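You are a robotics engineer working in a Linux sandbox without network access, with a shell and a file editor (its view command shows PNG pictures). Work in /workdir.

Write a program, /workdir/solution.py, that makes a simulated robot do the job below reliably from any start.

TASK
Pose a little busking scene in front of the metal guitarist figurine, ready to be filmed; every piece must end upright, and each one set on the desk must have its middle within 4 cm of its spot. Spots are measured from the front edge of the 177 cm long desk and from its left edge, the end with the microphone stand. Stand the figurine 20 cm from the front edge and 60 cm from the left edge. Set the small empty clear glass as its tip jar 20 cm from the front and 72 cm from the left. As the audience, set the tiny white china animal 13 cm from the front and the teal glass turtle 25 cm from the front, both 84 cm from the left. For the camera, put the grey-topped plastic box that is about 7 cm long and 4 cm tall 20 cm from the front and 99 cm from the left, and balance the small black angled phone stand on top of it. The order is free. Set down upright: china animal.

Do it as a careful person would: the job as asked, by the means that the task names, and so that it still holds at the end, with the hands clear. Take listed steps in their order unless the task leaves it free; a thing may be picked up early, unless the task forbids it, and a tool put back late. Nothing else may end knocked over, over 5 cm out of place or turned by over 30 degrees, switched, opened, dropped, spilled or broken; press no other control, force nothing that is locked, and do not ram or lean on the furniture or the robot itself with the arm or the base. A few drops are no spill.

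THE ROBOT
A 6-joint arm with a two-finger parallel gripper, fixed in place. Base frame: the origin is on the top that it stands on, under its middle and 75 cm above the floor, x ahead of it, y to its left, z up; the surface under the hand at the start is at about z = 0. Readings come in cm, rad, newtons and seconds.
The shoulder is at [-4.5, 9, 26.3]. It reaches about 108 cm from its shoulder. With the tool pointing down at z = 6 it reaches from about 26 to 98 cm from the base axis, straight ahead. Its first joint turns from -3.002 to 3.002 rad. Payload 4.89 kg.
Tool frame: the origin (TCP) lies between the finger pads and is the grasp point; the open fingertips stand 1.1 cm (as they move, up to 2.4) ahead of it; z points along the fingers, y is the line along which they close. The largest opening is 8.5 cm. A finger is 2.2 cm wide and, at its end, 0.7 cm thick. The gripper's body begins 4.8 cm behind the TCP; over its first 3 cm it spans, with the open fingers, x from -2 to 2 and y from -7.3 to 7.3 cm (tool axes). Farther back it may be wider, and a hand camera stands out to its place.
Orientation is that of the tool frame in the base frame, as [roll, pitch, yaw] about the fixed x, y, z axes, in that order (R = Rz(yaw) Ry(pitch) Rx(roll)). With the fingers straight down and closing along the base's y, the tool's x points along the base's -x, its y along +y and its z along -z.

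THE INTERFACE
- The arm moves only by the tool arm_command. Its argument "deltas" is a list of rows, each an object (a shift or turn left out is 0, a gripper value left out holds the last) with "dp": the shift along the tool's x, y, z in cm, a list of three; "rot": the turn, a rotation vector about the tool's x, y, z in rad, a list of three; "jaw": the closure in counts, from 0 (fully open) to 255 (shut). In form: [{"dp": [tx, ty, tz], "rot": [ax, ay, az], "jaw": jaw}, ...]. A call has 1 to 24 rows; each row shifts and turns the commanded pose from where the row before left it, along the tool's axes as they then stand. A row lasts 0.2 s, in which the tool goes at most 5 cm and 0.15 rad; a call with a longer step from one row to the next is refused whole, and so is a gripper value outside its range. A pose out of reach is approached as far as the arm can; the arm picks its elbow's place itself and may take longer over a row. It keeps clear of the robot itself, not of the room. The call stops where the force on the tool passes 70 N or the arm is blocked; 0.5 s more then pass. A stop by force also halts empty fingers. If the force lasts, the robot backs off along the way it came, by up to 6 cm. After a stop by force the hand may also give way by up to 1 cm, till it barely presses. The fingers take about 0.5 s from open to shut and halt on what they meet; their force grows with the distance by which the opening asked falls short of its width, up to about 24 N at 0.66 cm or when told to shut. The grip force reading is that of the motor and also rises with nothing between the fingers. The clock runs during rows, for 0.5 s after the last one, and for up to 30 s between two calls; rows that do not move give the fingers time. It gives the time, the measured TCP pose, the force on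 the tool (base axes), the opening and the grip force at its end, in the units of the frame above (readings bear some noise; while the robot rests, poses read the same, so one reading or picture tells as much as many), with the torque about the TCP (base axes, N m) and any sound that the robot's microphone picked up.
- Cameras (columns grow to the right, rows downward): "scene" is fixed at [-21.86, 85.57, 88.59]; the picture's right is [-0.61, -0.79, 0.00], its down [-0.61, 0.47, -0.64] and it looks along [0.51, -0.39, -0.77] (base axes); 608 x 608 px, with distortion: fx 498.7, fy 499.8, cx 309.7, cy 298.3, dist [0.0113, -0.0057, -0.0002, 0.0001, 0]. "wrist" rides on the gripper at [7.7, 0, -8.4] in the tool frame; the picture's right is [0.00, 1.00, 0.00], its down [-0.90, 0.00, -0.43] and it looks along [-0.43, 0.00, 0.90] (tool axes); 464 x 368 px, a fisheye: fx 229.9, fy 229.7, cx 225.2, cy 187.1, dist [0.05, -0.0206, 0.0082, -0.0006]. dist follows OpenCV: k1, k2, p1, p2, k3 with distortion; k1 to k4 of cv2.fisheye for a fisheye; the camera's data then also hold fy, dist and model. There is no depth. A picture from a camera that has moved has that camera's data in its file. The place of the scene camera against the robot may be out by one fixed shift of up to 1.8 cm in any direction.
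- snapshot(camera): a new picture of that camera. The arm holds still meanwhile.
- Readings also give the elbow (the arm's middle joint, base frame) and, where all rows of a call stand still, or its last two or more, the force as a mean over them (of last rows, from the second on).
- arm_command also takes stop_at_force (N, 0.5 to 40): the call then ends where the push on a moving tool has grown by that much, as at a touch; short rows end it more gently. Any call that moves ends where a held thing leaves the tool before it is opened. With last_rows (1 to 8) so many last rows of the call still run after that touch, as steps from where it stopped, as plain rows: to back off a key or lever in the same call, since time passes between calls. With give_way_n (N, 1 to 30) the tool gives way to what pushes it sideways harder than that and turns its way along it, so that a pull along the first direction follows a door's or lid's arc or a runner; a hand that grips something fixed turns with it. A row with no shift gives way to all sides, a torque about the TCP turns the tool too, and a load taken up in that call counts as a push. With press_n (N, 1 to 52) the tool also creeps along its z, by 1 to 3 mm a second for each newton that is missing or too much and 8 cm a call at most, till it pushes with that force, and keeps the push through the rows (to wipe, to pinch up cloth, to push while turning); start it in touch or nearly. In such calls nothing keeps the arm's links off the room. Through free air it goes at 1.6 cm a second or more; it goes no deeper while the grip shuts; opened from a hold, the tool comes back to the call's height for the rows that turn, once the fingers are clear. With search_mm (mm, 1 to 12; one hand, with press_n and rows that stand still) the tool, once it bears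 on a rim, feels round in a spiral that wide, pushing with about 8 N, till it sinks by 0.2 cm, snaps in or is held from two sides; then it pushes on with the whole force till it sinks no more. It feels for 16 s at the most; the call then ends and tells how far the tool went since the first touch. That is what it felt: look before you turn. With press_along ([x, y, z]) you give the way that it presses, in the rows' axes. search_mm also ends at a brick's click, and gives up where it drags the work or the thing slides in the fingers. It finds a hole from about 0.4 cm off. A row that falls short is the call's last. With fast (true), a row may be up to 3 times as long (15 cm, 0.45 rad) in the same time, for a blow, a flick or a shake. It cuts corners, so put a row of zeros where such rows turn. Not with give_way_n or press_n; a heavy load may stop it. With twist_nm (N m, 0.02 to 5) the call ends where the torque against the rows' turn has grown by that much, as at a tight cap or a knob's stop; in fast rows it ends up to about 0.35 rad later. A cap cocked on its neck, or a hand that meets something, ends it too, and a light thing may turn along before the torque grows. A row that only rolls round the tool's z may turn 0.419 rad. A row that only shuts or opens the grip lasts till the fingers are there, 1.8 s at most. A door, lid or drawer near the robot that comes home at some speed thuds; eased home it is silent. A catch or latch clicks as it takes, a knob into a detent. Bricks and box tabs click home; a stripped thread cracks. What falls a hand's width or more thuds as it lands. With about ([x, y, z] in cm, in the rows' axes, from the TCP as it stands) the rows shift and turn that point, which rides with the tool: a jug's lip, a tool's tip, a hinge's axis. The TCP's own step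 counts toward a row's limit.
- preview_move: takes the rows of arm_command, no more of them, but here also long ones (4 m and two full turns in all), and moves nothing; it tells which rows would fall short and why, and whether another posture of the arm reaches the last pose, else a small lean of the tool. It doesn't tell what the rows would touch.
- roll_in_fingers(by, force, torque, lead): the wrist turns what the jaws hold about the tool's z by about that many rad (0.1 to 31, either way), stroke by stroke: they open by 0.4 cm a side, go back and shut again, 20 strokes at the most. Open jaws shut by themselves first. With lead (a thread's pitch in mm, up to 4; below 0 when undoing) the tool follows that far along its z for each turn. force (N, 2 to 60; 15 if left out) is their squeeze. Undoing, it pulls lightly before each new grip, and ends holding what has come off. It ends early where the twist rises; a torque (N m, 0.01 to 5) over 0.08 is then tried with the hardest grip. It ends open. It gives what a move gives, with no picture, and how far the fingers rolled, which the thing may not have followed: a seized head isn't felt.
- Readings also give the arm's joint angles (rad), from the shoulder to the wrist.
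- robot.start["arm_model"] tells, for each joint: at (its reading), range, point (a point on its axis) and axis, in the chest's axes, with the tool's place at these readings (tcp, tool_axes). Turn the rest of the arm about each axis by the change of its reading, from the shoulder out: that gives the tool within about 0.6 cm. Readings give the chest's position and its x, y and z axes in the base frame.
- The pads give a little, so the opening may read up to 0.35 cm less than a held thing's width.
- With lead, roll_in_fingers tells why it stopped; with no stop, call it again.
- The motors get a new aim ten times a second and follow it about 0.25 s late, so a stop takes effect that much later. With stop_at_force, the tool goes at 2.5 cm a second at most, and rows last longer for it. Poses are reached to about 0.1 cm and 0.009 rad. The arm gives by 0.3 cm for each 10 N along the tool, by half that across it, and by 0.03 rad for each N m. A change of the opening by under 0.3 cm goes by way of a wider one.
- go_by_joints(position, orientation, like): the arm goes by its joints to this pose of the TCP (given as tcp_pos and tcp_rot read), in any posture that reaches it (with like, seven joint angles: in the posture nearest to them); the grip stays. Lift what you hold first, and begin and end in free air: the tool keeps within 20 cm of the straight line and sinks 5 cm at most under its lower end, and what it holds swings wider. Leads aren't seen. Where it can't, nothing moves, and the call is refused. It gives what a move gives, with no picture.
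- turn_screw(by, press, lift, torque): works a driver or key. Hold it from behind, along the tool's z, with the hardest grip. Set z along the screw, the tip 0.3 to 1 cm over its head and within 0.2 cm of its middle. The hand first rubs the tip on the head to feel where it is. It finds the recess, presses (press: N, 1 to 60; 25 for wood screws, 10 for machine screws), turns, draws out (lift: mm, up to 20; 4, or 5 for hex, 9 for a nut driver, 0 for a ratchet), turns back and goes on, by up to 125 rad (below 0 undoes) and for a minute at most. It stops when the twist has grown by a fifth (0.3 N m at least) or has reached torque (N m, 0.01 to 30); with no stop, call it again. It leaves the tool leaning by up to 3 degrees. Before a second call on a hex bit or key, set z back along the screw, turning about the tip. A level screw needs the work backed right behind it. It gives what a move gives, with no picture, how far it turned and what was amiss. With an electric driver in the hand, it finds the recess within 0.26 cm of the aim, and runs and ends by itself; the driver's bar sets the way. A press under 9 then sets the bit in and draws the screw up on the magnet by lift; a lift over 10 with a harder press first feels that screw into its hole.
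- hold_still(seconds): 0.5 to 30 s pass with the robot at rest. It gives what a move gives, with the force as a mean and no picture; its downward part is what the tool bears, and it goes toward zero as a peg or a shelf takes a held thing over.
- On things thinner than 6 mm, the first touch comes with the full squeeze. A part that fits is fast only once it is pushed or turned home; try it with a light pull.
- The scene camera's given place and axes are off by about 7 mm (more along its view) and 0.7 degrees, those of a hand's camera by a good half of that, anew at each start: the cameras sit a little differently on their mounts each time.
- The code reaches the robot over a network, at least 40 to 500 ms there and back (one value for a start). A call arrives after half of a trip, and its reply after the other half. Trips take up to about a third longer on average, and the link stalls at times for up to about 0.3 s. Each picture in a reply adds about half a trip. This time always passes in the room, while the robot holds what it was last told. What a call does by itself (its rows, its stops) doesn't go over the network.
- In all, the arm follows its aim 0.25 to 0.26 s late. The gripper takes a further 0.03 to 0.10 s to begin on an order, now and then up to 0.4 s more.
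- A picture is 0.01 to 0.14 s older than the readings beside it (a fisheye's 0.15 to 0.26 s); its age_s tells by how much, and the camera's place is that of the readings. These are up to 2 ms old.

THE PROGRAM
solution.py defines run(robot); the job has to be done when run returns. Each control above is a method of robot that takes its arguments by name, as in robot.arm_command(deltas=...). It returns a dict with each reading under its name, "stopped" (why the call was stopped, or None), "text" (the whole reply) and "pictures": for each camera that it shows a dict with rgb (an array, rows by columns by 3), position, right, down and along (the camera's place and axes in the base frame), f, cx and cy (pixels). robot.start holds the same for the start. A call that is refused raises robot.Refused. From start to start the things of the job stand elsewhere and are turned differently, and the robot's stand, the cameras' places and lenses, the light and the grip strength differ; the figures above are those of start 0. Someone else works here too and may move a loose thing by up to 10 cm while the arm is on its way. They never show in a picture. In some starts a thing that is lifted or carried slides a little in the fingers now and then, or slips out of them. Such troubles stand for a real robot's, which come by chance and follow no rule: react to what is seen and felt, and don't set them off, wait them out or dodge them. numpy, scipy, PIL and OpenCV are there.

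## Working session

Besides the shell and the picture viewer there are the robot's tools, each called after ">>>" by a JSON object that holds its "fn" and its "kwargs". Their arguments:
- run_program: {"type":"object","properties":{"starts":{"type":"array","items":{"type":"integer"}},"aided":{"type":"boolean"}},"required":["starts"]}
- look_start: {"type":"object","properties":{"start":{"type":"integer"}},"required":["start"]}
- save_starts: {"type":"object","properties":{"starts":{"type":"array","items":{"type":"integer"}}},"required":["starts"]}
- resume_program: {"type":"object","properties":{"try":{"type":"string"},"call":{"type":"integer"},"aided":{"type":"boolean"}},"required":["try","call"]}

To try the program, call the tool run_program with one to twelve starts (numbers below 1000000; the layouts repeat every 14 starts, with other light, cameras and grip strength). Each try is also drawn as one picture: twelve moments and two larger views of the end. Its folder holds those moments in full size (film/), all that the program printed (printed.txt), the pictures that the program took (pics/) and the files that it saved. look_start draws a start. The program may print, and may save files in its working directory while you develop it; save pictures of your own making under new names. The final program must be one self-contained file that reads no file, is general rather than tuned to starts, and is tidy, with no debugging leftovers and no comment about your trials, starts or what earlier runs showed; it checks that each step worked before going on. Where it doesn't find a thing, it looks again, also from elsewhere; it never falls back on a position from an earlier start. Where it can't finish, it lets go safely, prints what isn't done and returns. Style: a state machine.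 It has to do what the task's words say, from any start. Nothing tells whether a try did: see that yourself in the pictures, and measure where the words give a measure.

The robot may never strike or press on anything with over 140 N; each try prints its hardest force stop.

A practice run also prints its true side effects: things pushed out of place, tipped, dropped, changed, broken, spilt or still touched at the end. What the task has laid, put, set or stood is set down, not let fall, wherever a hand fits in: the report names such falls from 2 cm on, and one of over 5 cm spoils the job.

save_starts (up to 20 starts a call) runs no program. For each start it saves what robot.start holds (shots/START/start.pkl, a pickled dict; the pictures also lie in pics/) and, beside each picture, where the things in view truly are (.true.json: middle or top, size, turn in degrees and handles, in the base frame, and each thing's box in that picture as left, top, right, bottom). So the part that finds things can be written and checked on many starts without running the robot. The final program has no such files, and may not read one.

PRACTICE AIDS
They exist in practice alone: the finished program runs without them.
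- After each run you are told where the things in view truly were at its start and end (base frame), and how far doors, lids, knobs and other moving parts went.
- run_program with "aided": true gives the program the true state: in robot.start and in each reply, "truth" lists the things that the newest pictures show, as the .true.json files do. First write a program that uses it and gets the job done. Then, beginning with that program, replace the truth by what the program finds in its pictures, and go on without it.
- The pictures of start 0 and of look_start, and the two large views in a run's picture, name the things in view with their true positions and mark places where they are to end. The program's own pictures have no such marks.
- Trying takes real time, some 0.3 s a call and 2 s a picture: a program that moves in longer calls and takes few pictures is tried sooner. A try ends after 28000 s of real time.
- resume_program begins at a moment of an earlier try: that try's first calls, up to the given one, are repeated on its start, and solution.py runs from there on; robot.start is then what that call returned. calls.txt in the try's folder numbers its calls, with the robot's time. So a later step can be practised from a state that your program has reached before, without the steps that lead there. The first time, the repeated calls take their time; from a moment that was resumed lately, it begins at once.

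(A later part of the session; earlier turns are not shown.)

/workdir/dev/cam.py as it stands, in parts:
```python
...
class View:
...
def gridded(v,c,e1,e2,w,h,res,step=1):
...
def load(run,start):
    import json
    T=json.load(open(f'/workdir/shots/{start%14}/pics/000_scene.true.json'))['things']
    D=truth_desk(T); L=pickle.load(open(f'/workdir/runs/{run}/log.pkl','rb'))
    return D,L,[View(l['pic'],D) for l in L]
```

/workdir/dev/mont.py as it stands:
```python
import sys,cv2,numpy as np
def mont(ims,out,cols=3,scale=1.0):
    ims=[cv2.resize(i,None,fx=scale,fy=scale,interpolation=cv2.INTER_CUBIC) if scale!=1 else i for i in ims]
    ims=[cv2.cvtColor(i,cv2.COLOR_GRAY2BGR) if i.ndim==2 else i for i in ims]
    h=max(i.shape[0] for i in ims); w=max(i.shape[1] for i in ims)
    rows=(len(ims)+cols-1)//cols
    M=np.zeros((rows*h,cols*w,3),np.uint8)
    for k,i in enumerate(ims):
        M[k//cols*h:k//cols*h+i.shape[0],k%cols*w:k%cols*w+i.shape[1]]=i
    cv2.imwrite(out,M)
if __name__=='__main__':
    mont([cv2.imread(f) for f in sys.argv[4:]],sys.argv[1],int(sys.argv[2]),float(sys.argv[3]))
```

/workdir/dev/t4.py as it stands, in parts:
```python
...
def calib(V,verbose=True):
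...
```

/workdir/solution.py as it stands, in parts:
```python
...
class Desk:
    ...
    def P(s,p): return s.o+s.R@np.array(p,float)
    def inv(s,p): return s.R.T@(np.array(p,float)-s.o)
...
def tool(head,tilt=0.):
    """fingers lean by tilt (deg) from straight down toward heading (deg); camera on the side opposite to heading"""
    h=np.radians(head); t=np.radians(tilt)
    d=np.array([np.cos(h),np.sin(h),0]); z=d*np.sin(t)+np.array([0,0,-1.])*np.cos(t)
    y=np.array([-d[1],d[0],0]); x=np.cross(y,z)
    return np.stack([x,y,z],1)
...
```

View /workdir/pics/a.png

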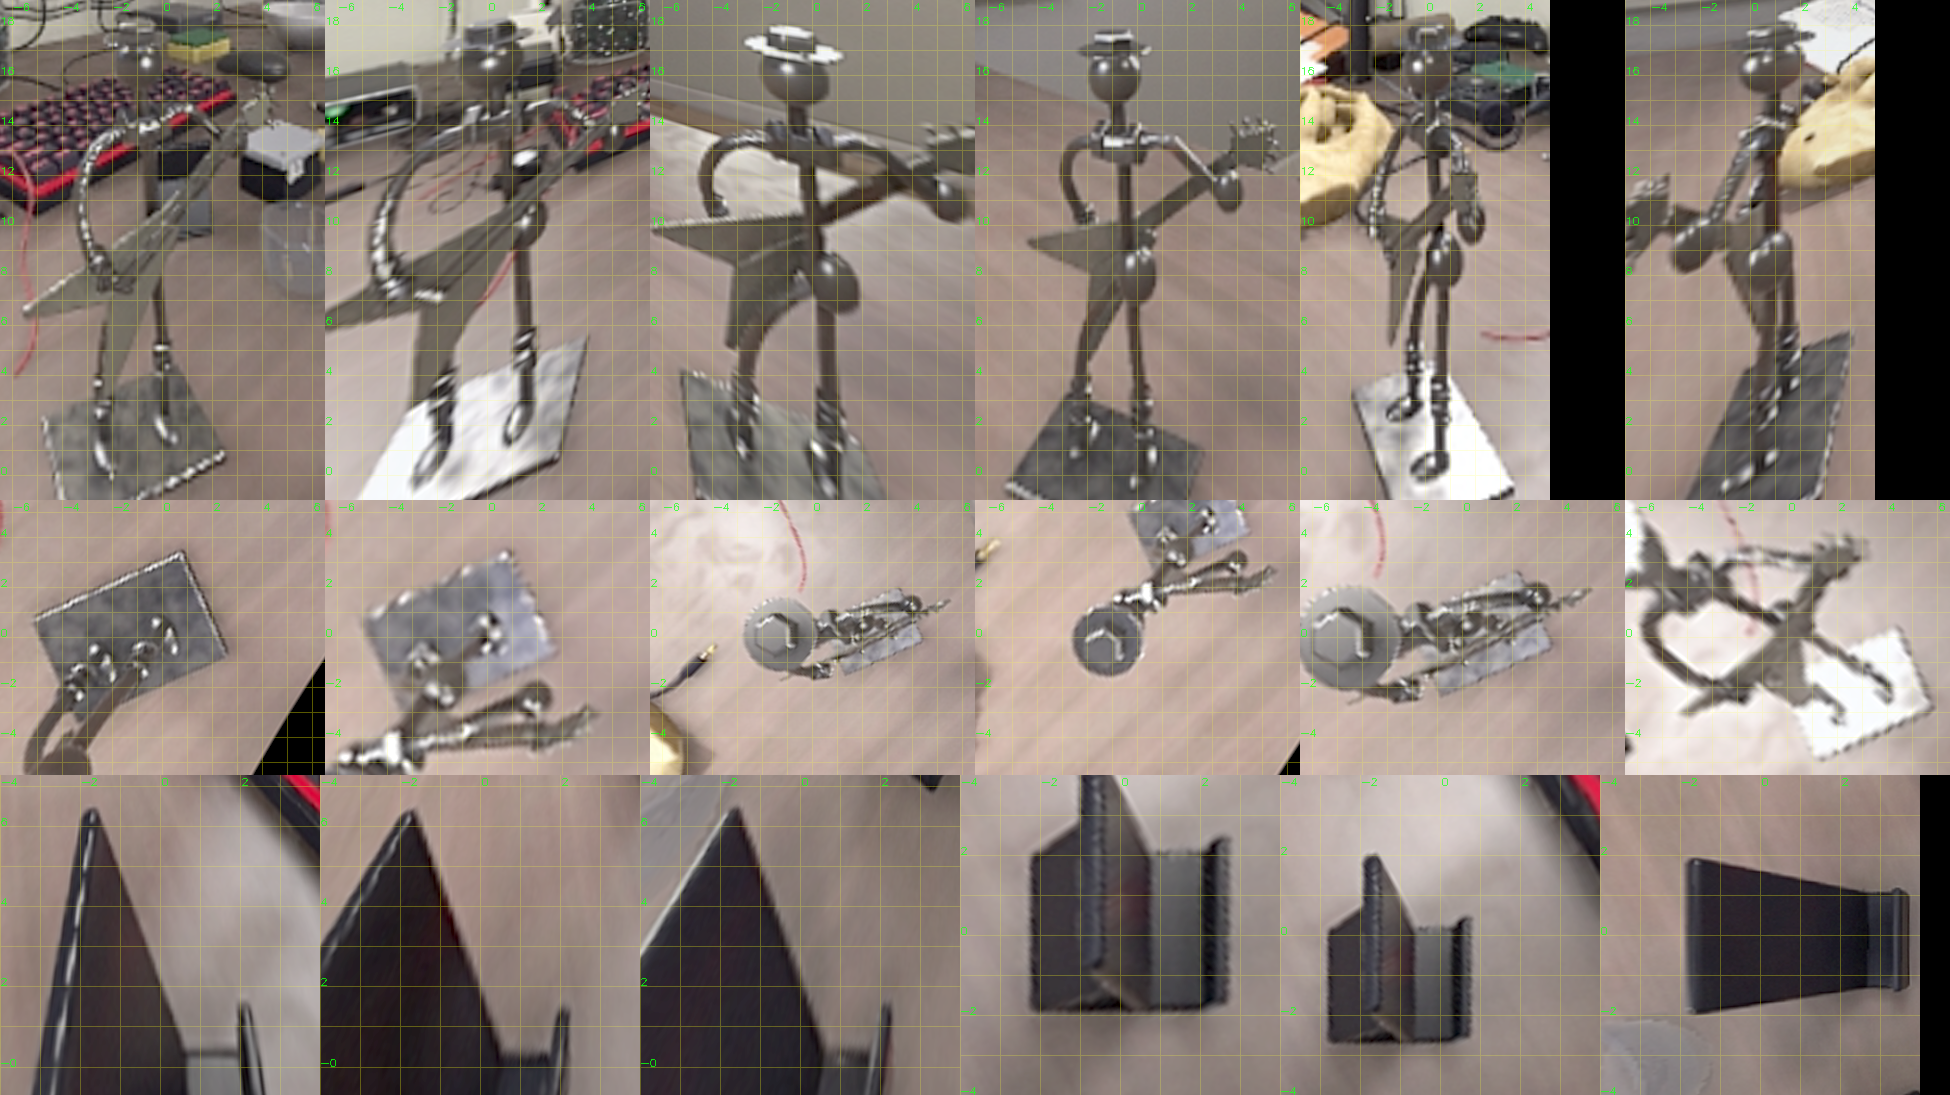

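```bash
mkdir -p /workdir/src; cd /workdir
cat > src/10_geometry.py <<'E'
# ---------------------------------------------------------------- geometry

X, Y, Z = np.eye(3)


def unit(v):
    v = np.asarray(v, float)
    return v / np.linalg.norm(v, axis=-1, keepdims=True)


def dot(a, b):
    return np.sum(a * b, axis=-1)


def shift(v):
    """Poses are 4x4 matrices; this one only shifts."""
    v = np.asarray(v, float)
    pose = np.tile(np.eye(4), v.shape[:-1] + (1, 1))
    pose[..., :3, 3] = v
    return pose


def turn(axis, degrees):
    vec = np.radians(np.asarray(degrees, float))[..., None] * np.asarray(axis, float)
    pose = np.tile(np.eye(4), vec.shape[:-1] + (1, 1))
    pose[..., :3, :3] = Rotation.from_rotvec(vec.reshape(-1, 3)).as_matrix().reshape(vec.shape[:-1] + (3, 3))
    return pose


def place(pose):
    return pose[..., :3, 3]


def apply(pose, points):
    """Points (n, 3) moved by one pose or by each of many."""
    return np.asarray(points, float) @ np.swapaxes(pose[..., :3, :3], -1, -2) + place(pose)[..., None, :]


def heading_of(v):
    return np.degrees(np.arctan2(v[..., 1], v[..., 0]))


def toward(heading):
    return turn(Z, heading)[..., :3, 0]


def tool_pose(position, heading, lean=0.0):
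    """Fingers down, their tips leant toward the heading; the camera is on the side away from the heading."""
    return shift(position) @ turn(Z, heading) @ turn(Y, 180.0 - np.asarray(lean, float))


def spread(a, b, step):
    """Evenly spaced points from a to b, at most a step apart."""
    a, b = np.asarray(a, float), np.asarray(b, float)
    return np.linspace(a, b, int(np.ceil(np.linalg.norm(b - a) / step)) + 1)


def lattice(*axes):
    return np.stack(np.meshgrid(*axes, indexing="ij"), -1).reshape(-1, len(axes)).astype(float)


def thinned(points, cell):
    """One mean point for each occupied cell."""
    if len(points) == 0:
        return points
    _, index, count = np.unique(np.floor(points / cell), axis=0, return_inverse=True, return_counts=True)
    return np.stack([np.bincount(index.ravel(), column) for column in points.T], 1) / count[:, None]


E
cat > src/20_arm.py <<'E'
# ---------------------------------------------------------------- the arm

FULL_OPENING = 8.5


class Trouble(Exception):
    """A step did not work out; the state machine decides what follows."""


def tip_ahead(opening):
    """How far the fingertips stand ahead of the TCP: the fingers swing on 5.7 cm links."""
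    return np.sqrt(5.7 ** 2 - (opening / 2 - 0.55) ** 2) - 3.24


@lru_cache(maxsize=None)
def hand_balls(opening):
    """The hand as balls (x, y, z, radius) in the tool frame."""
    half, tip, shut = opening / 2, tip_ahead(opening), 1 - opening / FULL_OPENING
    bend = (6.3 - shut, -8.6 + 2 * shut)
    side = [(x, half + y, tip, 0.0) for x in (-1.1, 1.1) for y in (0.0, 0.7)]
    for start, end, across, radius in (
            ((half + 0.5, tip - 0.5), (half + 0.5, tip - 3.7), (-0.6, 0.0, 0.6), 0.5),
            ((half + 0.9, tip - 4.4), (half + 2.1, tip - 4.9), (-0.5, 0.5), 0.95),
            ((half + 2.1, tip - 4.9), bend, (-0.5, 0.5), 0.95),
            (bend, (3.2, -10.0), (0.0,), 1.2),
            ((half + 0.5, tip - 4.6), (1.3, -8.3), (-1.3, 1.3), 0.7)):
        side += [(x, y, z, radius) for y, z in spread(start, end, 1.6 * radius) for x in across]
    side += [(0, 1.2, -6.3, 1.5), (0, 2.2, -8.8, 1.9), (-4.3, 1.0, -9.7, 1.3), (-4.3, 1.0, -11.7, 1.3)]
    side += [(2.8 * np.cos(a), 2.8 * np.sin(a), -11.2, 1.0) for a in np.radians([18, 54, 90, 126, 162])]
    middle = [(0, 0, z, 3.95) for z in (-13, -15.5, -18, -20.5)] + [(8.0, 0, -10.2, 2.0), (5.2, 0, -11.7, 1.0)]
    return np.vstack([side, np.array(side) * [1, -1, 1, 1], middle])


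class Arm:
    """Moves the tool. Poses are given in the work frame, which becomes the desk's once that is known."""

    def __init__(self, robot):
        self.robot = robot
        self.reading = robot.start
        self.frame = np.eye(4)
        self.aim = self.pose
        self.asked_opening = FULL_OPENING
        model = robot.start["arm_model"]
        point, axis = np.array(model["point"]), np.array(model["axis"])
        self.pivot = np.array(robot.start["chest position"]) + point[0]
        self.upper = np.linalg.norm(np.cross(point[3] - point[1], axis[1]))
        self.fore = np.linalg.norm(np.cross(point[4] - point[3], axis[1]))
        self.side = (point[5] - point[0]) @ axis[1]
        self.wrist = (point[5] - point[6]) @ axis[5]
        self.hand = (np.array(model["tcp"]) - point[5]) @ axis[6]
        self.limits = np.delete(np.array(model["range"]), 2, axis=0)

    def adopt_frame(self, frame):
        """Work from now on in a frame that is given in the present one."""
        self.frame = self.frame @ frame
        self.aim = np.linalg.inv(frame) @ self.aim

    @property
    def pose(self):
        pose = shift(self.reading["tcp_pos"])
        pose[:3, :3] = Rotation.from_euler("xyz", self.reading["tcp_rot"]).as_matrix()
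        return np.linalg.inv(self.frame) @ pose

    @property
    def base(self):
        return apply(np.linalg.inv(self.frame), [self.pivot * [1, 1, 0]])[0]

    @property
    def opening(self):
        return self.reading["opening"]

    def posture(self, poses):
        """Joint angles, whether they are allowed, and the wrist and forearm as balls, for elbow-up postures."""
        poses = self.frame @ poses
        x, z = poses[..., :3, 0], poses[..., :3, 2]
        centre = place(poses) - self.hand * z - self.pivot
        radius = np.hypot(centre[..., 0], centre[..., 1])
        swing = np.arctan2(centre[..., 1], centre[..., 0]) - np.arcsin(np.minimum(self.side / radius, 1))
        out = toward(np.degrees(swing))
        left = np.cross(Z, out)
        link = unit(np.cross(z, left))
        knuckle = centre - self.wrist * link
        ahead, up = dot(knuckle, out), knuckle[..., 2]
        cosine = (ahead ** 2 + up ** 2 - self.upper ** 2 - self.fore ** 2) / (2 * self.upper * self.fore)
        bend = np.arccos(np.clip(cosine, -1, 1))
        lift = np.arctan2(ahead, up) - np.arctan2(self.fore * np.sin(bend), self.upper + self.fore * np.cos(bend))
        angles = np.stack([swing, lift, bend, lift + bend + np.arctan2(link[..., 2], dot(link, out)),
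                           np.arccos(np.clip(-dot(z, left), -1, 1)),
                           np.arctan2(dot(np.cross(x, link), z), -dot(link, x))], -1)
        allowed = np.all((angles > self.limits[:, 0] + 0.08) & (angles < self.limits[:, 1] - 0.08), -1)
        allowed &= (bend > 0.3) & (bend < 2.65) & (np.sin(angles[..., 4]) > 0.3) & (radius > 24)
        elbow = self.upper * (np.sin(lift)[..., None] * out + np.cos(lift)[..., None] * Z)
        inner = knuckle - self.side * left
        joints = np.stack([centre, knuckle, (knuckle + inner) / 2, inner, 0.8 * inner + 0.2 * elbow,
                           0.6 * inner + 0.4 * elbow], -2) + self.pivot
        joints = apply(np.linalg.inv(self.frame), joints.reshape(-1, 3)).reshape(joints.shape)
        return angles, allowed, np.concatenate([joints, np.full(joints.shape[:-1] + (1,), 6.0)], -1)

    def can_follow(self, poses):
        angles, allowed, _ = self.posture(poses)
        return bool(np.all(allowed[1:]) and np.all(np.abs(np.diff(angles, axis=0)) < 1.0))

    def line(self, start, end, step=1.0):
        """Poses along a straight line. The tool turns about the vertical whichever way its last joint allows."""
        x, y, z, w = Rotation.from_matrix(end[:3, :3] @ start[:3, :3].T).as_quat(canonical=True)
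        short = np.degrees(2 * np.arctan2(z, w))
        rest = Rotation.from_matrix((turn(Z, -short) @ end)[:3, :3] @ start[:3, :3].T).as_rotvec(degrees=True)
        way = place(end) - place(start)
        for spin in (short, short - np.copysign(360, short)):
            length = max(np.linalg.norm(way), (abs(spin) + np.linalg.norm(rest)) / 2.0, 1e-6)
            part = np.linspace(0, 1, int(np.ceil(length / step)) + 1)
            poses = turn(Z, spin * part) @ turn(rest, part) @ start
            poses[:, :3, 3] = place(start) + part[:, None] * way
            if self.can_follow(poses):
                return poses
        return None

    def send(self, rows, **options):
        """Runs rows of steps and returns why they were stopped, if they were."""
        for first in range(0, len(rows), 24):
            try:
                self.reading = self.robot.arm_command(deltas=rows[first:first + 24], **options)
            except self.robot.Refused as refusal:
                self.aim = self.pose
                raise Trouble(f"a move was refused: {refusal}")
            if self.reading["stopped"]:
                self.aim = self.pose
                return self.reading["stopped"]
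        return None

    def follow(self, poses, speed, **options):
        """Follows closely spaced poses at up to `speed` cm a row, starting and ending gently."""
        steps = np.linalg.inv(poses[:-1]) @ poses[1:]
        turned = Rotation.from_matrix(steps[:, :3, :3]).magnitude()
        run = np.r_[0, np.cumsum(np.maximum(np.linalg.norm(place(steps), axis=1), turned * 32) + 1e-9)]
        ramp = np.minimum(speed, 0.5 * 1.7 ** np.arange(400.0).clip(0, 10))
        count = next(n for n in range(1, 400) if np.minimum(ramp[:n], ramp[:n][::-1]).sum() >= run[-1] or n == 399)
        marks = np.cumsum(np.minimum(ramp[:count], ramp[:count][::-1]))
        marks = np.minimum(marks * run[-1] / marks[-1], run[-1])
        stops = shift(np.stack([np.interp(marks, run, column) for column in place(poses).T], 1))
        stops[:, :3, :3] = Slerp(run, Rotation.from_matrix(poses[:, :3, :3]))(marks).as_matrix()
        steps = np.linalg.inv(np.concatenate([self.aim[None], stops[:-1]])) @ stops
        rows = [{"dp": place(step).tolist(), "rot": Rotation.from_matrix(step[:3, :3]).as_rotvec().tolist()}
                for step in steps]
        self.aim = poses[-1]
        return self.send(rows + [{}], **options)

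    def slide(self, way, speed, **options):
        """Shifts the tool without turning it."""
        return self.follow(np.stack([self.aim, shift(way) @ self.aim]), speed, **options)

    def set_opening(self, opening):
        self.asked_opening = opening
        self.send([{"jaw": float(np.interp(opening, [0, 2.53, 5.2, FULL_OPENING], [255, 180, 100, 0]))}])


E
cat > dev/proto.py <<'E'
import pickle, time
def rod(a,b,r): 
    p=spread(a,b,max(r,.4)*1.2); return np.c_[p,np.full(len(p),r)]
def block(lo,hi,step=.6):
    p=lattice(*[np.linspace(a,b,int(np.ceil((b-a)/step))+1) for a,b in zip(lo,hi)])
    return p[np.any((p==np.array(lo,float))|(p==np.array(hi,float)),1)]
def dome(c,r,lo=-1):
    a=lattice(np.linspace(0,2*np.pi,40),np.linspace(lo*np.pi/2,np.pi/2,14))
    return thinned(np.c_[np.cos(a[:,0])*np.cos(a[:,1]),np.sin(a[:,0])*np.cos(a[:,1]),np.sin(a[:,1])]*r+c,.4)
def obox(c,s,yaw): return apply(shift(c)@turn(Z,yaw),block(-np.array(s)/2,np.array(s)/2))
STATIC=np.vstack([block((27,77,32.3),(81.2,78.6,66),1.),block((45,69.8,22.4),(140,86,24.2),.7),block((48.5,70.3,24.3),(65.5,85,25.35),.6),block((30,87,0),(140,87.1,70),2),
  obox((56,72.2,26.9),(4,3,3.1),12),obox((46.8,71.5,30.7),(2.2,2.2,13),0),obox((63.8,78.2,26.2),(6,3.6,1.5),8),obox((71.4,73.9,25.7),(6,6,2.9),4),
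  obox((77.1,71,24.7),(2.2,1.4,.9),6),obox((91,72.6,25),(4.6,4,1.6),0),obox((91.1,72.8,26.6),(5.1,1.6,1.6),112),dome((96.6,74.3,27.9),3.65),dome((93,81,25),(4.2,3.5,5.2),0),
  dome((38.2,52.2,37.6),5),obox((100,49,1.5),(30,12,3),7),obox((54,37,3),(18,18,6),0),obox((88,68,7),(10,10,14),0),obox((107,34,1.4),(3,7,2.8),20),block((55,71,65),(80,78,68),1.5)])
def around(p,w,step=15,cost=0): return [(p,a,w,cost) for a in range(0,180,step)]
TH={
 'guitarist figurine':dict(goal=(60,20),pts=np.vstack([block((-3.25,-2.25,0),(3.25,2.25,.3)),dome((.2,-.2,15.8),1.05),dome((.2,-.2,16.85),(1.45,1.45,.1)),spread((.3,0,15),(1.3,0,1),.5),spread((-4.2,-.2,7),(6.3,-1.5,14.3),.5),spread((-2,0,13),(5,-.6,13.5),.5)]),
   pinch=around((.2,-.2,16.8),2.9),open=5.5,depth=(2.0,),lean=(0,10,-10,20,-20)),
 'small glass':dict(goal=(72,20),pts=np.array([(r*np.cos(a),r*np.sin(a),z) for z,r in zip(np.linspace(0,3.6,7),np.linspace(1.8,2.4,7)) for a in np.linspace(0,6.28,24)]),
   pinch=around((0,0,3.4),4.8),open=7,depth=(2.0,),lean=(0,10,-10,20,-20)),
 'project box':dict(goal=(99,20),pts=block((-3.3,-2.4,0),(3.3,2.4,4.1)),pinch=[((0,0,2.8),90,4.8,0),((0,0,2.8),0,6.6,1)],open=7.5,depth=(1.4,),lean=(0,10,-10,20,-20)),
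 'phone stand':dict(goal=(99,20),pts=np.vstack([block((-2.3,-2,0),(2.3,2,.3))]+[spread((.5,y,.3),(-1.75,y,6.5),.5) for y in np.linspace(-2,2,8)]),pinch=[((-.8,0,3.8),90,4.0,0)],open=6.5,depth=(1.6,),lean=(0,10,-10,20,-20)),
 'teal glass turtle':dict(goal=(84,25),pts=np.vstack([dome((0,0,.6),(4.9,3.55,4.6),0),dome((6,0,2.4),(1.3,.9,.9))]+[dome((x,y,.6),.6) for x in (-3.7,3.5) for y in (-3.2,3.2)]),
   pinch=[((x,0,1.1),90,7.0,x*.5) for x in (0,.4,.8)],open=8.5,depth=(.4,),lean=range(-30,31,5)),
 'small china animal':dict(goal=(84,13),pts=np.vstack([dome((-.5,0,2.0),.65),dome((-.3,0,1),.7),dome((.7,-.3,.45),.45),dome((-.95,-.4,.45),.45)]),
   pinch=around((-.45,0,1.8),1.4,10),open=3.2,depth=(.5,.8),lean=range(-65,66,5)),
}
class Map:
    def __init__(s,pts): s.tree=cKDTree(pts)
    def clear(s,poses,balls,cap=3.,floor=True):
        c=apply(poses,balls[:,:3]); out=np.full(c.shape[:-2],cap)
        for r in np.unique(balls[:,3]):
            k=balls[:,3]==r
            d=s.tree.query(c[...,k,:],distance_upper_bound=cap+r)[0]-r
            out=np.minimum(out,d.min(-1))
        if floor: out=np.minimum(out,(c[...,2]-balls[:,3]).min(-1)*2)
        return out
    def links(s,arm,poses):
        q,ok,b=arm.posture(poses)
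        d=np.minimum(s.tree.query(b[...,:3],distance_upper_bound=10)[0],b[...,2])-b[...,3]
        return ok&(d.min(-1)>1.5)
def truth_frame(T):
    x=[x for x in T if x['name']=='desk front strip'][0]
    return shift([*x['top'][:2],0])@turn(Z,x['yaw'])@shift([-87,-14.5,0])
def run(robot):
    arm=Arm(robot); arm.adopt_frame(truth_frame(robot.start['truth']))
    Fi=np.linalg.inv(arm.frame); P={}; tilt={}
    def update(T):
        for x in T or []:
            n=x['name']
            if n in TH:
                p=Fi@shift([*x['centre'][:2],x['foot_top_z'][0]])@turn(Z,x['yaw'])
                if n=='guitarist figurine': p=p@shift([-1.38,.05,0])@turn(Z,23.5)
                if n=='teal glass turtle': p=p@shift([-1.1,0,0])
                if n in P and np.linalg.norm(place(p)-place(P[n]))>1 and n!=held[0]: print('  MOVED',n,place(P[n]).round(1),place(p).round(1),x['tilt'],'t',arm.reading['time'])
                P[n]=p; tilt[n]=x['tilt']
    held=[None]
    update(robot.start['truth'])
    def world(skip=None): return Map(np.vstack([STATIC]+[apply(P[n],TH[n]['pts']) for n in P if n!=skip]))
    def route(end,M,balls,speed):
        a=arm.aim; best=None
        def porch(p): return [shift([0,min(0,55-place(p)[1]),0])@p] if place(p)[1]>55 else []
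        A=[a]+porch(a); B=porch(end)+[end]
        zs,ze=place(A[-1])[2],place(B[0])[2]
        for h in [None]+[max(zs,ze)+k for k in (0,3,6,10,15,22,28)]:
            mid=[] if h is None else [shift([0,0,h-zs])@A[-1],shift([0,0,h-ze])@B[0]]
            W=A+mid+B; legs=[arm.line(p,q) for p,q in zip(W,W[1:]) if not np.allclose(p,q)]
            if any(l is None for l in legs): continue
            if not legs: return
            al=np.concatenate(legs); c=M.clear(al,balls); c[~M.links(arm,al)]=-1
            cost=(np.maximum(0,2-c)**2).sum()+(h or 0)*.01
            if best is None or cost<best[0]: best=(cost,legs,c.min(),h)
        if best[2]<.5: print('  route clearance %.2f'%best[2],best[3])
        for l in best[1]:
            s=arm.follow(l,speed); update(arm.reading.get('truth'))
            if s: print('  STOP',s,place(arm.pose).round(1),arm.reading['time']); return s
    def plan(n):
        t=TH[n]; M=world(n); G=[];C=[];W=[]
        for p,az,w,c in t['pinch']:
            for lean in t['lean']:
                for flip in (90,270):
                    for d in t['depth']:
                        G.append(tool_pose(p,az+flip,lean)@shift([0,0,d-tip_ahead(w)])); C.append(c+(lean/40)**2*.5);W.append(w)
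        G=np.array(G);C=np.array(C);W=np.array(W); pick=P[n]@G
        ok=M.links(arm,pick)&M.links(arm,pick@shift([0,0,-7])); G,C,W,pick=G[ok],C[ok],W[ok],pick[ok]
        op=t['open']; cl=np.min([M.clear(pick@shift([0,0,-k]),hand_balls(op),1.5) for k in (0,1.5,4,7)]+[M.clear(pick,hand_balls(W[0]),1.5)],0)
        own=Map(t['pts']).clear(G,hand_balls(op),.6,False)
        C=C+4*(1.5-cl)**2+10*(.6-own)**2
        if n=='phone stand': goal=P['project box']@shift([0,0,4.1])@turn(Z,[0,180])
        else: goal=shift([*t['goal'],0])@turn(Z,np.arange(0,360,15))
        best=None
        for i in np.argsort(C)[:30]:
            put=goal@G[i]; ok=M.links(arm,put)
            c2=np.min([M.clear(put@shift([0,0,-k]),hand_balls(op),1.5) for k in (0,4)],0)
            dq=np.abs(arm.posture(put)[0]-arm.posture(pick[i])[0])[:,5]
            c=C[i]+4*(1.5-c2)**2+~ok*1e3+.1*dq; j=np.argmin(c)
            if best is None or c[j]<best[0]: best=(c[j],i,j,c2[j])
        c,i,j,c2=best
        print('  plan cost %.2f clear %.2f own %.2f put %.2f'%(c,cl[i],own[i],c2),'z',pick[i][:3,2].round(2),'x',pick[i][:3,0].round(2),'put z',(goal[j]@G[i])[:3,2].round(2))
        return G[i],goal[j],W[i]
    def look(n):
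        p=place(P[n]) if n in P else np.array([60,73,25])
        v=tool_pose([p[0]+3,60,38],100,35) if p[2]>20 else tool_pose([p[0],p[1]+3,30],90)
        route(v,world(),hand_balls(8.5),4.5); update(robot.snapshot(camera='wrist')['truth'])
    for n in TH:
      t=TH[n]
      for attempt in range(4):
        print(n,'t',arm.reading['time']); look(n)
        if tilt[n]>20: print('  TIPPED',tilt[n]); break
        if attempt and np.linalg.norm(place(P[n])[:2]-t['goal'])<2: print('  done',place(P[n]).round(2),tilt[n]); break
        G,goal,w=plan(n); P0=P[n].copy(); pick=P0@G
        arm.set_opening(t['open'])
        route(pick@shift([0,0,-7]),world(),hand_balls(t['open']),4.5)
        update(robot.snapshot(camera='wrist')['truth'])
        if np.linalg.norm(place(P[n])-place(P0))>.5: continue
        s=arm.slide(pick[:3,2]*7,.5,stop_at_force=5)
        if s: print('  approach stop',s[:30],(place(arm.pose)-place(pick)).round(2))
        held[0]=n
        arm.set_opening(0); print('  grip',arm.opening,arm.reading['gripper_force'],arm.reading['wrist_force'])
        M=world(n); load=np.vstack([hand_balls(w),np.c_[apply(np.linalg.inv(G),thinned(t['pts'],.8)),np.full(len(thinned(t['pts'],.8)),.1)]])
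        s=arm.slide([0,0,2.2],1.0); r=robot.snapshot(camera='wrist'); update(r['truth'])
        print('  lifted',s,arm.opening,arm.reading['wrist_force'],(place(P[n])-place(P0)).round(2),tilt[n])
        if not s and place(P0)[2]>20: s=arm.slide([0,-3,1.3],1.0)
        if not s: s=route(shift([0,0,2.2])@goal@G,M,load,2.5)
        r=robot.snapshot(camera='wrist'); update(r['truth'])
        print('  carried',arm.opening,arm.reading['wrist_force'],place(P[n]).round(2),tilt[n])
        if not s:
            s=arm.slide([0,0,-3.5],.2,stop_at_force=2.5); print('  down',str(s)[:20],(place(arm.pose)-place(goal@G)).round(2),arm.reading['wrist_force'])
        arm.set_opening(t['open']); arm.slide(-arm.aim[:3,2]*7,1.5)
        update(robot.snapshot(camera='wrist')['truth']); held[0]=None
    route(tool_pose([84,22,35],90),world(),hand_balls(8.5),4.5); update(robot.snapshot(camera='wrist')['truth'])
    for n in TH: print('END',n,place(P[n]).round(1),tilt[n])
E
cat > src/00_head.py <<'E'
from functools import lru_cache

import cv2
import numpy as np
from scipy.spatial import cKDTree
from scipy.spatial.transform import Rotation, Slerp

E
cat src/00_head.py src/10_geometry.py src/20_arm.py dev/proto.py > solution.py
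python3 - <<'E'
import pickle,numpy as np,solution as S
class R: pass
for s in (0,2,6):
    r=R(); r.start=pickle.load(open(f'shots/{s}/start.pkl','rb')); a=S.Arm(r)
    print(a.upper,a.fore,a.side,a.wrist,a.hand,a.posture(a.pose)[0].round(3),r.start['joint angles'])
a.reading=dict(tcp_pos=[46.12, 75.04, 37.98],tcp_rot=[3.138, 0.611, -2.798]); print(a.posture(a.pose)[0].round(3),[1.025, 0.679, 0.0, 1.056, 2.232, 1.937, 0.586])
E
```

```text
42.50165936606692 39.20140214315479 13.392981000000002 9.993961999999994 24.2 [ 0.864 -0.126  1.456  1.33   1.571  0.864] [0.864, -0.127, 0.0, 1.457, 1.332, 1.571, 0.864]
42.506849610384485 39.1951520899202 13.405292000000001 9.999082000000001 24.200730000000004 [ 0.09  -0.071  1.44   1.369  1.571  0.089] [0.091, -0.07, 0.0, 1.44, 1.368, 1.571, 0.089]
42.507992869176405 39.19024819236888 13.398764 10.002132 24.198762000000002 [-0.282  0.089  1.397  1.486  1.571 -0.281] [-0.281, 0.089, 0.0, 1.396, 1.485, 1.571, -0.281]
[1.024 0.678 1.057 2.235 1.204 0.585] [1.025, 0.679, 0.0, 1.056, 2.232, 1.937, 0.586]
```

```bash
cd /workdir; sed -i 's/np.arccos(np.clip(-dot(z, left), -1, 1))/np.arccos(np.clip(dot(z, left), -1, 1))/' src/20_arm.py; cat src/00_head.py src/10_geometry.py src/20_arm.py dev/proto.py > solution.py
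```

```text
(no output)
```

>>> {"fn": "run_program", "kwargs": {"starts": [0], "aided": true}}

```text
start 0: the program ran to its end; ended at 288 s after 138 calls; force stops 0; side effects: none; picture: runs/007_start0/film.png
truly, at the start (base frame, cm): guitarist figurine middle [12.6, 57.2, 8.9], turned -134.0 degrees; desk front strip top [0.5, 50.0, 0.0], turned -90.0 degrees; small glass middle [13.3, 44.6, 1.8], turned -70.0 degrees; small china animal middle [59.0, 77.0, 26.7], turned -90.0 degrees; project box middle [20.0, 36.0, 2.1], turned -90.0 degrees; phone stand middle [22.7, 45.5, 3.3], turned -28.0 degrees; teal glass turtle middle [61.4, 53.8, 26.8], turned -78.0 degrees; orange lip balm middle [58.8, 45.9, 26.6], turned 22.0 degrees; baseball middle [60.3, 40.4, 27.9], turned -30.0 degrees
truly, at the end (base frame, cm): guitarist figurine middle [4.9, 75.9, 8.9], turned -129.0 degrees; desk front strip top [0.5, 50.0, 0.0], turned -90.0 degrees; small glass middle [5.9, 64.9, 1.8], turned -60.0 degrees; small china animal middle [-1.1, 53.1, 1.3], turned -81.0 degrees; project box middle [6.1, 37.9, 2.1], turned -75.0 degrees; phone stand middle [6.1, 38.0, 7.4], turned -75.0 degrees; teal glass turtle middle [11.8, 52.3, 2.6], turned -45.0 degrees; left control key middle [31.5, 51.5, 2.5], slid to -0.0 (shut 0.0, open 0.4); system key middle [31.7, 49.1, 2.5], slid to -0.0 (shut 0.0, open 0.4); jack plug middle [21.0, 69.2, 0.5], turned -91.0 degrees; left alt key middle [32.0, 46.8, 2.5], slid to -0.0 (shut 0.0, open 0.4); red wire middle [31.3, 56.2, 1.2]; left shift key middle [33.5, 50.8, 2.6], slid to -0.0 (shut 0.0, open 0.4); z key middle [33.8, 47.7, 2.5], slid to -0.0 (shut 0.0, open 0.4); x key middle [34.1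, 45.8, 2.5], slid to -0.0 (shut 0.0, open 0.4); caps lock key middle [35.3, 51.5, 2.6], slid to -0.0 (shut 0.0, open 0.4)
truly, parts that move: left control key slides from 0 (shut) to 4 (open) mm: -0 at the start, -0 to -0 on the way, -0 at the end; system key slides from 0 (shut) to 4 (open) mm: -0 at the start, -0 to -0 on the way, -0 at the end; left shift key slides from 0 (shut) to 4 (open) mm: -0 at the start, -0 to -0 on the way, -0 at the end; left alt key slides from 0 (shut) to 4 (open) mm: -0 at the start, -0 to -0 on the way, -0 at the end; caps lock key slides from 0 (shut) to 4 (open) mm: -0 at the start, -0 to -0 on the way, -0 at the end; z key slides from 0 (shut) to 4 (open) mm: -0 at the start, -0 to -0 on the way, -0 at the end; mute button slides from 0 (shut) to 3 (open) mm: -0 at the start, -0 to -0 on the way, -0 at the end; microphone turns from -25 (shut) to 25 (open) degrees: 0 at the start, 0 to 0 on the way, 0 at the end
[0.1, 0.8, -1.6] [0.  0.  2.2] 0
  carried 4.7 [-0.1, -0.7, -1.4] [72.  19.9  2.1] 0
  down stopped in row 13: t [0.1  0.08 0.17] [-0.2, -0.1, -0.3]
small glass t 64.2
  done [72.1 19.9  0. ] 0
project box t 72.2
  plan cost 0.01 clear 1.50 own 0.60 put 1.50 z [ 0. -0. -1.] x [-1.  0. -0.] put z [ 0.  0. -1.]
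  grip 4.74 24.1 [0.6, -0.2, -0.3]
  lifted None 4.74 [-0.7, 0.0, -1.9] [0.  0.1 2.2] 0
  route clearance 0.31 27.751428382163674
  carried 4.74 [-0.7, 0.2, -1.1] [99.2 20.1  2.1] 0
  down stopped in row 13: t [-0.02  0.02  0.05] [0.9, 0.7, 0.8]
project box t 109.0
  done [99.1 20.1  0. ] 0
phone stand t 113.8
  plan cost 0.11 clear 1.50 own 0.60 put 1.50 z [-0. -0. -1.] x [ 0.47  0.88 -0.  ] put z [-0. -0. -1.]
  grip 4.0 23.5 [-0.4, -0.1, 0.9]
  lifted None 4.0 [1.1, 0.2, 0.1] [0.  0.  2.2] 0
  carried 4.0 [-0.2, 0.2, -0.2] [99.  20.2  6.3] 0
  down stopped in row 14: t [-0.03  0.07 -0.12] [-0.1, 0.4, 0.4]
phone stand t 147.8
  done [99.  20.1  4.1] 0
teal glass turtle t 153.2
  plan cost 5.17 clear 0.39 own 0.60 put 1.50 z [-0.25 -0.05 -0.97] x [-0.94 -0.2   0.26] put z [-0.18 -0.18 -0.97]
  route clearance 0.39 None
  grip 7.07 23.6 [-0.2, -0.1, 1.9]
  lifted None 7.07 [0.1, -0.4, -3.0] [0. 0. 2.] 0
  route clearance -0.13 None
  carried 7.07 [-0.8, -0.1, -2.5] [84.02 25.02  2.2 ] 0
  down stopped in row 13: t [-0.01 -0.03 -0.11] [-1.3, -0.4, -2.5]
teal glass turtle t 198.3
  done [83.92 25.02  0.  ] 0
small china animal t 202.1
  plan cost 11.80 clear -0.20 own 0.60 put 1.50 z [-0.43  0.25 -0.87] x [ 0.75 -0.43 -0.5 ] put z [-0.5   0.   -0.87]
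  approach stop stopped in row 15: the force o [ 0.32 -0.3   1.08]
  grip 0.0 14.2 [-0.5, -0.4, 2.7]
  lifted stopped in row 3: the held thing left the tool; the commanded pose is now the measured one 0.0 [-1.0, 0.4, 1.6] [-0.2  0.   0. ] 3
  carried 0.0 [-1.0, 0.4, 1.6] [59.8 73.  25.3] 3
small china animal t 231.4
  plan cost 12.22 clear -0.21 own 0.60 put 1.50 z [-0.57  0.3  -0.77] x [ 0.68 -0.36 -0.64] put z [-0.64  0.06 -0.77]
  grip 1.49 23.7 [0.8, -0.3, 0.2]
  lifted None 1.49 [-0.1, -0.6, 0.5] [0.  0.  2.1] 10
  carried 1.49 [-0.9, -0.1, 0.1] [84. 13.  2.] 9
  down stopped in row 14: t [-0.11  0.02 -0.16] [0.5, 0.0, 0.7]
small china animal t 279.5
  done [83.9 12.9 -0.1] 3
END guitarist figurine [60.1 19.8  0. ] 0
END small glass [72.1 19.9  0. ] 0
END project box [99.1 20.1  0. ] 0
END phone stand [99.  20.1  4.1] 0
END teal glass turtle [83.9 25.   0. ] 0
END small china animal [83.9 12.9 -0.1] 3
```

```bash
cd /workdir; cut -c1-200 runs/007_start0/printed.txt | head -30
```

```text
guitarist figurine t 0.0
  plan cost 0.01 clear 1.50 own 0.60 put 1.50 z [ 0.  0. -1.] x [-0.35 -0.94 -0.  ] put z [ 0.  0. -1.]
  grip 2.75 23.1 [-0.9, -1.5, 1.9]
  lifted None 2.75 [-0.3, 0.0, -3.1] [0.  0.  2.1] 1
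  carried 2.75 [0.0, 0.5, -2.2] [59.86 19.91  2.1 ] 1
  down stopped in row 13: t [-0.   -0.04  0.06] [0.3, -0.7, -2.8]
guitarist figurine t 28.0
  done [60.06 19.81  0.  ] 0
small glass t 31.1
  plan cost 0.01 clear 1.50 own 0.60 put 1.50 z [-0. -0. -1.] x [ 0.42  0.91 -0.  ] put z [-0. -0. -1.]
  grip 4.7 23.8 [0.0, -0.3, 0.8]
  lifted None 4.7 [0.1, 0.8, -1.6] [0.  0.  2.2] 0
  carried 4.7 [-0.1, -0.7, -1.4] [72.  19.9  2.1] 0
  down stopped in row 13: t [0.1  0.08 0.17] [-0.2, -0.1, -0.3]
small glass t 64.2
  done [72.1 19.9  0. ] 0
project box t 72.2
  plan cost 0.01 clear 1.50 own 0.60 put 1.50 z [ 0. -0. -1.] x [-1.  0. -0.] put z [ 0.  0. -1.]
  grip 4.74 24.1 [0.6, -0.2, -0.3]
  lifted None 4.74 [-0.7, 0.0, -1.9] [0.  0.1 2.2] 0
  route clearance 0.31 27.751428382163674
  carried 4.74 [-0.7, 0.2, -1.1] [99.2 20.1  2.1] 0
  down stopped in row 13: t [-0.02  0.02  0.05] [0.9, 0.7, 0.8]
project box t 109.0
  done [99.1 20.1  0. ] 0
phone stand t 113.8
  plan cost 0.11 clear 1.50 own 0.60 put 1.50 z [-0. -0. -1.] x [ 0.47  0.88 -0.  ] put z [-0. -0. -1.]
  grip 4.0 23.5 [-0.4, -0.1, 0.9]
  lifted None 4.0 [1.1, 0.2, 0.1] [0.  0.  2.2] 0
  carried 4.0 [-0.2, 0.2, -0.2] [99.  20.2  6.3] 0
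```

```bash
cd /workdir
cd dev; cat > t6.py <<'E'
from cam import *
from t4 import apply,calib
import glob,json
D,L,V=load('004_start0',0)
def loadpics(run,D):
    out=[]
    for f in sorted(glob.glob(f'/workdir/runs/{run}/pics/*wrist.png')):
        j=json.load(open(f[:-3]+'json')); j['rgb']=cv2.imread(f)[...,::-1]; out.append(View(j,D))
    return out
W=loadpics('007_start0',D); x=calib(W); print(len(W))
apply(V,x); apply(W,x)
X,Y,Z=np.eye(3)
for i in range(len(W)-12,len(W)): print(i,W[i].c.round(1))
ims=[gridded(v,[59.5,73,z],X,Y,7,7,.0175,.5) for v,z in ((V[23],27.4),(V[23],25.8),(V[22],27.4),(V[23],28.5))]
ims+=[gridded(v,[59.5,73,26.7],X,Z,7,7,.0175,.5) for v in (V[8],V[7])]
ims+=[gridded(W[i],[59.5,73,26.7],Y,Z,7,7,.0175,.5) for i in (-9,-6)]
mont(ims,'/workdir/pics/a.png',4)
E
python3 t6.py
```

```text
21929 7876 before 0.544 after 0.325 [ 0.22  0.26 -0.13] [-0.42 -0.11 -0.29]
43
31 [64.7 48.9 41. ]
32 [72.8 65.1 38.9]
33 [70.  66.6 34.3]
34 [70.  66.6 34.3]
35 [73.1 64.8 40.3]
36 [64.6 49.  40.7]
37 [74.4 64.8 35.7]
38 [70.4 67.  32.5]
39 [96.1 11.6  7.2]
40 [100.5  11.3  10.4]
41 [83.9  8.4 38.7]
42 [83.9 14.5 43.8]
```

View /workdir/pics/a.png

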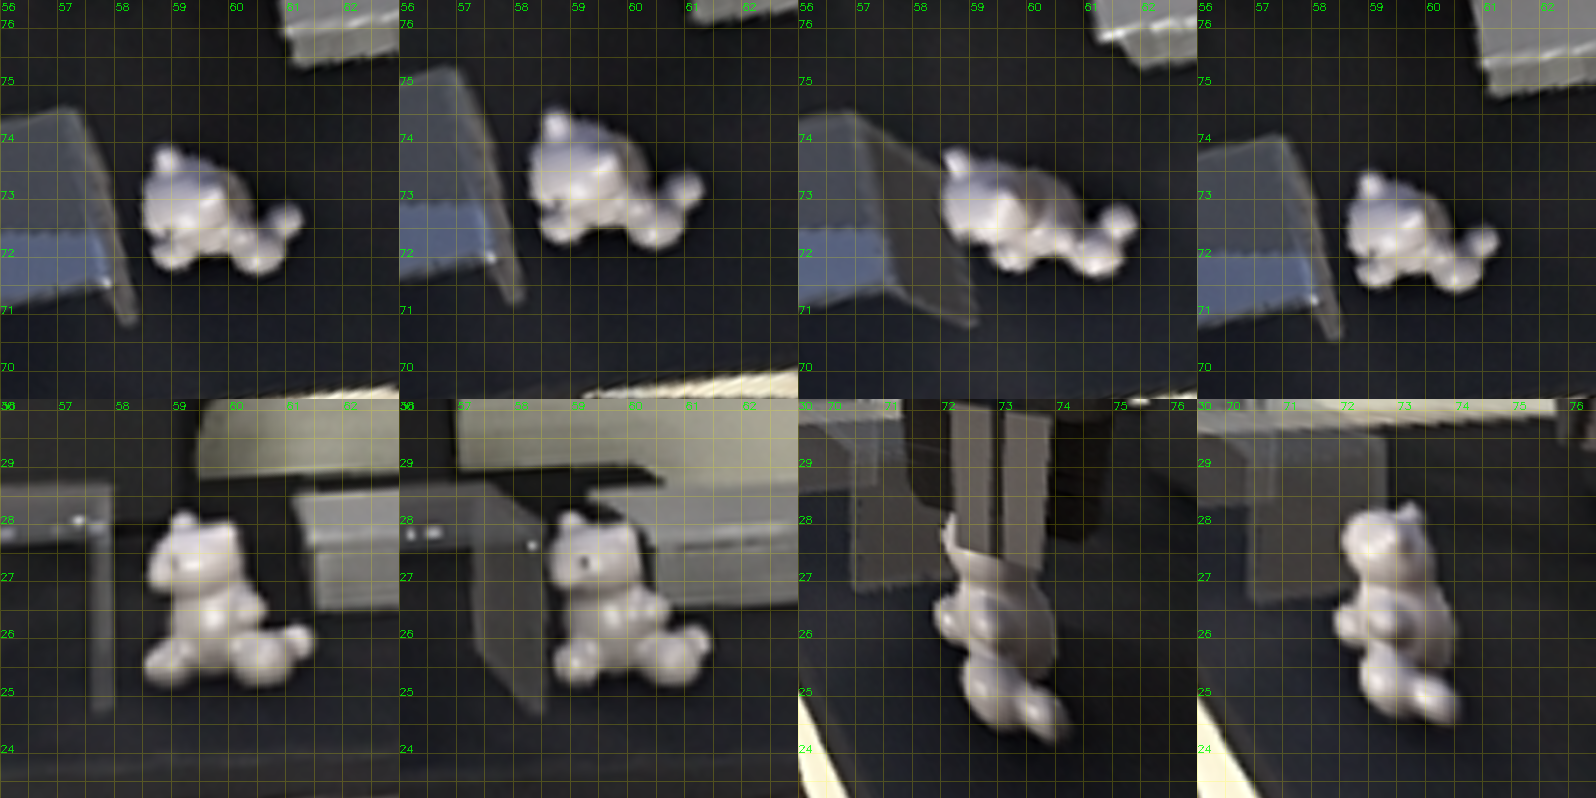

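```bash
cd /workdir; cat > dev/t7.py <<'E'
import sys; sys.path.insert(0,'/workdir')
from solution import *
import json
class R: pass
rng=np.random.default_rng(0)
for s,c,yaw in ((0,(60,73),0),(2,(50,72.1),93),(6,(50.7,75.8),-151),(10,(50.5,72.3),71)):
    r=R(); r.start=pickle.load(open(f'shots/{s}/start.pkl','rb')); arm=Arm(r)
    arm.adopt_frame(truth_frame(json.load(open(f'shots/{s}/pics/000_scene.true.json'))['things']))
    P=shift([*c,25.35])@turn(Z,yaw); head=apply(P,[[-.5,0,1.85]])[0]
    M=Map(STATIC)
    for rollmax,op in ((0,2.8),(0,2.4),(20,2.8)):
        N=12000
        h=rng.uniform(60,200,N); lean=rng.uniform(20,70,N); roll=rng.uniform(-rollmax,rollmax,N); flip=rng.integers(0,2,N)*180; dx=rng.uniform(-.6,.6,N); d=rng.uniform(.45,1,N)
        G=shift(head)@turn(Z,h)@turn(X,roll)@turn(Y,180-lean)@turn(Z,flip)@shift(np.c_[dx,0*dx,d-tip_ahead(1.4)])
        ok=M.links(arm,G)
        low=(apply(G,hand_balls(op)[:,:3])[...,2]-hand_balls(op)[:,3]).min(1)-25.35
        ok&=low>.3
        idx=np.nonzero(ok)[0]
        cl=M.clear(G[idx],hand_balls(op),1.5); idx=idx[np.argsort(-cl)[:300]]
        cl=np.min([M.clear(G[idx]@shift([0,0,-k]),hand_balls(op),1.5) for k in (0,1,2,4,7)],0)
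        print(s,'roll',rollmax,'open',op)
        for k in np.argsort(-cl)[:3]:
            i=idx[k]; print('   cl %.2f head %.0f lean %.0f roll %.0f flip %d dx %.2f d %.2f low %.2f'%(cl[k],h[i],lean[i],roll[i],flip[i],dx[i],d[i],low[i]))
E
python3 dev/t7.py
```

```text
0 roll 0 open 2.8
   cl -0.00 head 158 lean 46 roll 0 flip 180 dx -0.52 d 0.59 low 0.32
   cl -0.06 head 156 lean 43 roll 0 flip 0 dx 0.49 d 0.52 low 0.43
   cl -0.08 head 148 lean 25 roll 0 flip 180 dx -0.51 d 0.65 low 0.65
0 roll 0 open 2.4
   cl 0.15 head 157 lean 46 roll 0 flip 180 dx -0.53 d 0.47 low 0.37
   cl 0.10 head 153 lean 44 roll 0 flip 0 dx 0.57 d 0.50 low 0.35
   cl 0.10 head 158 lean 48 roll 0 flip 180 dx -0.39 d 0.48 low 0.44
0 roll 20 open 2.8
   cl 0.07 head 169 lean 21 roll -15 flip 180 dx -0.25 d 0.55 low 0.40
   cl 0.07 head 161 lean 34 roll -7 flip 0 dx 0.47 d 0.54 low 0.33
   cl 0.07 head 168 lean 21 roll -15 flip 0 dx 0.27 d 0.61 low 0.32
2 roll 0 open 2.8
   cl 0.60 head 155 lean 27 roll 0 flip 180 dx -0.53 d 0.69 low 0.56
   cl 0.60 head 152 lean 27 roll 0 flip 0 dx 0.54 d 0.53 low 0.69
   cl 0.58 head 153 lean 26 roll 0 flip 180 dx -0.48 d 0.54 low 0.73
2 roll 0 open 2.4
   cl 0.65 head 152 lean 26 roll 0 flip 180 dx -0.59 d 0.55 low 0.65
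   cl 0.64 head 159 lean 31 roll 0 flip 0 dx 0.55 d 0.45 low 0.64
   cl 0.62 head 155 lean 30 roll 0 flip 180 dx -0.45 d 0.50 low 0.66
2 roll 20 open 2.8
   cl 0.74 head 157 lean 25 roll -3 flip 0 dx 0.47 d 0.64 low 0.55
   cl 0.74 head 171 lean 21 roll -13 flip 0 dx 0.00 d 0.53 low 0.57
   cl 0.72 head 183 lean 35 roll -16 flip 0 dx -0.30 d 0.47 low 0.49
6 roll 0 open 2.8
   cl 0.56 head 123 lean 44 roll 0 flip 180 dx 0.45 d 0.77 low 0.89
   cl 0.54 head 123 lean 45 roll 0 flip 180 dx 0.52 d 0.85 low 0.88
   cl 0.51 head 123 lean 43 roll 0 flip 180 dx 0.47 d 0.58 low 1.04
6 roll 0 open 2.4
   cl 0.56 head 123 lean 43 roll 0 flip 0 dx -0.40 d 0.67 low 0.91
   cl 0.55 head 124 lean 43 roll 0 flip 0 dx -0.39 d 0.75 low 0.84
   cl 0.54 head 125 lean 48 roll 0 flip 0 dx -0.60 d 0.88 low 0.91
6 roll 20 open 2.8
   cl 0.56 head 114 lean 35 roll 11 flip 0 dx -0.33 d 0.49 low 0.67
   cl 0.50 head 117 lean 40 roll 12 flip 0 dx -0.55 d 0.83 low 0.50
   cl 0.50 head 126 lean 50 roll -8 flip 0 dx -0.48 d 0.52 low 0.79
10 roll 0 open 2.8
   cl 0.51 head 147 lean 35 roll 0 flip 0 dx 0.00 d 0.47 low 0.88
   cl 0.46 head 152 lean 38 roll 0 flip 0 dx -0.05 d 0.55 low 0.82
   cl 0.45 head 145 lean 30 roll 0 flip 0 dx 0.34 d 0.83 low 0.46
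10 roll 0 open 2.4
   cl 0.58 head 152 lean 36 roll 0 flip 180 dx 0.04 d 0.56 low 0.81
   cl 0.56 head 128 lean 30 roll 0 flip 180 dx -0.50 d 0.48 low 0.66
   cl 0.55 head 146 lean 31 roll 0 flip 0 dx 0.31 d 0.69 low 0.57
10 roll 20 open 2.8
   cl 0.66 head 170 lean 38 roll -14 flip 0 dx -0.50 d 0.59 low 0.57
   cl 0.65 head 171 lean 34 roll -16 flip 0 dx -0.33 d 0.48 low 0.53
   cl 0.62 head 169 lean 33 roll -12 flip 0 dx -0.38 d 0.65 low 0.53
```

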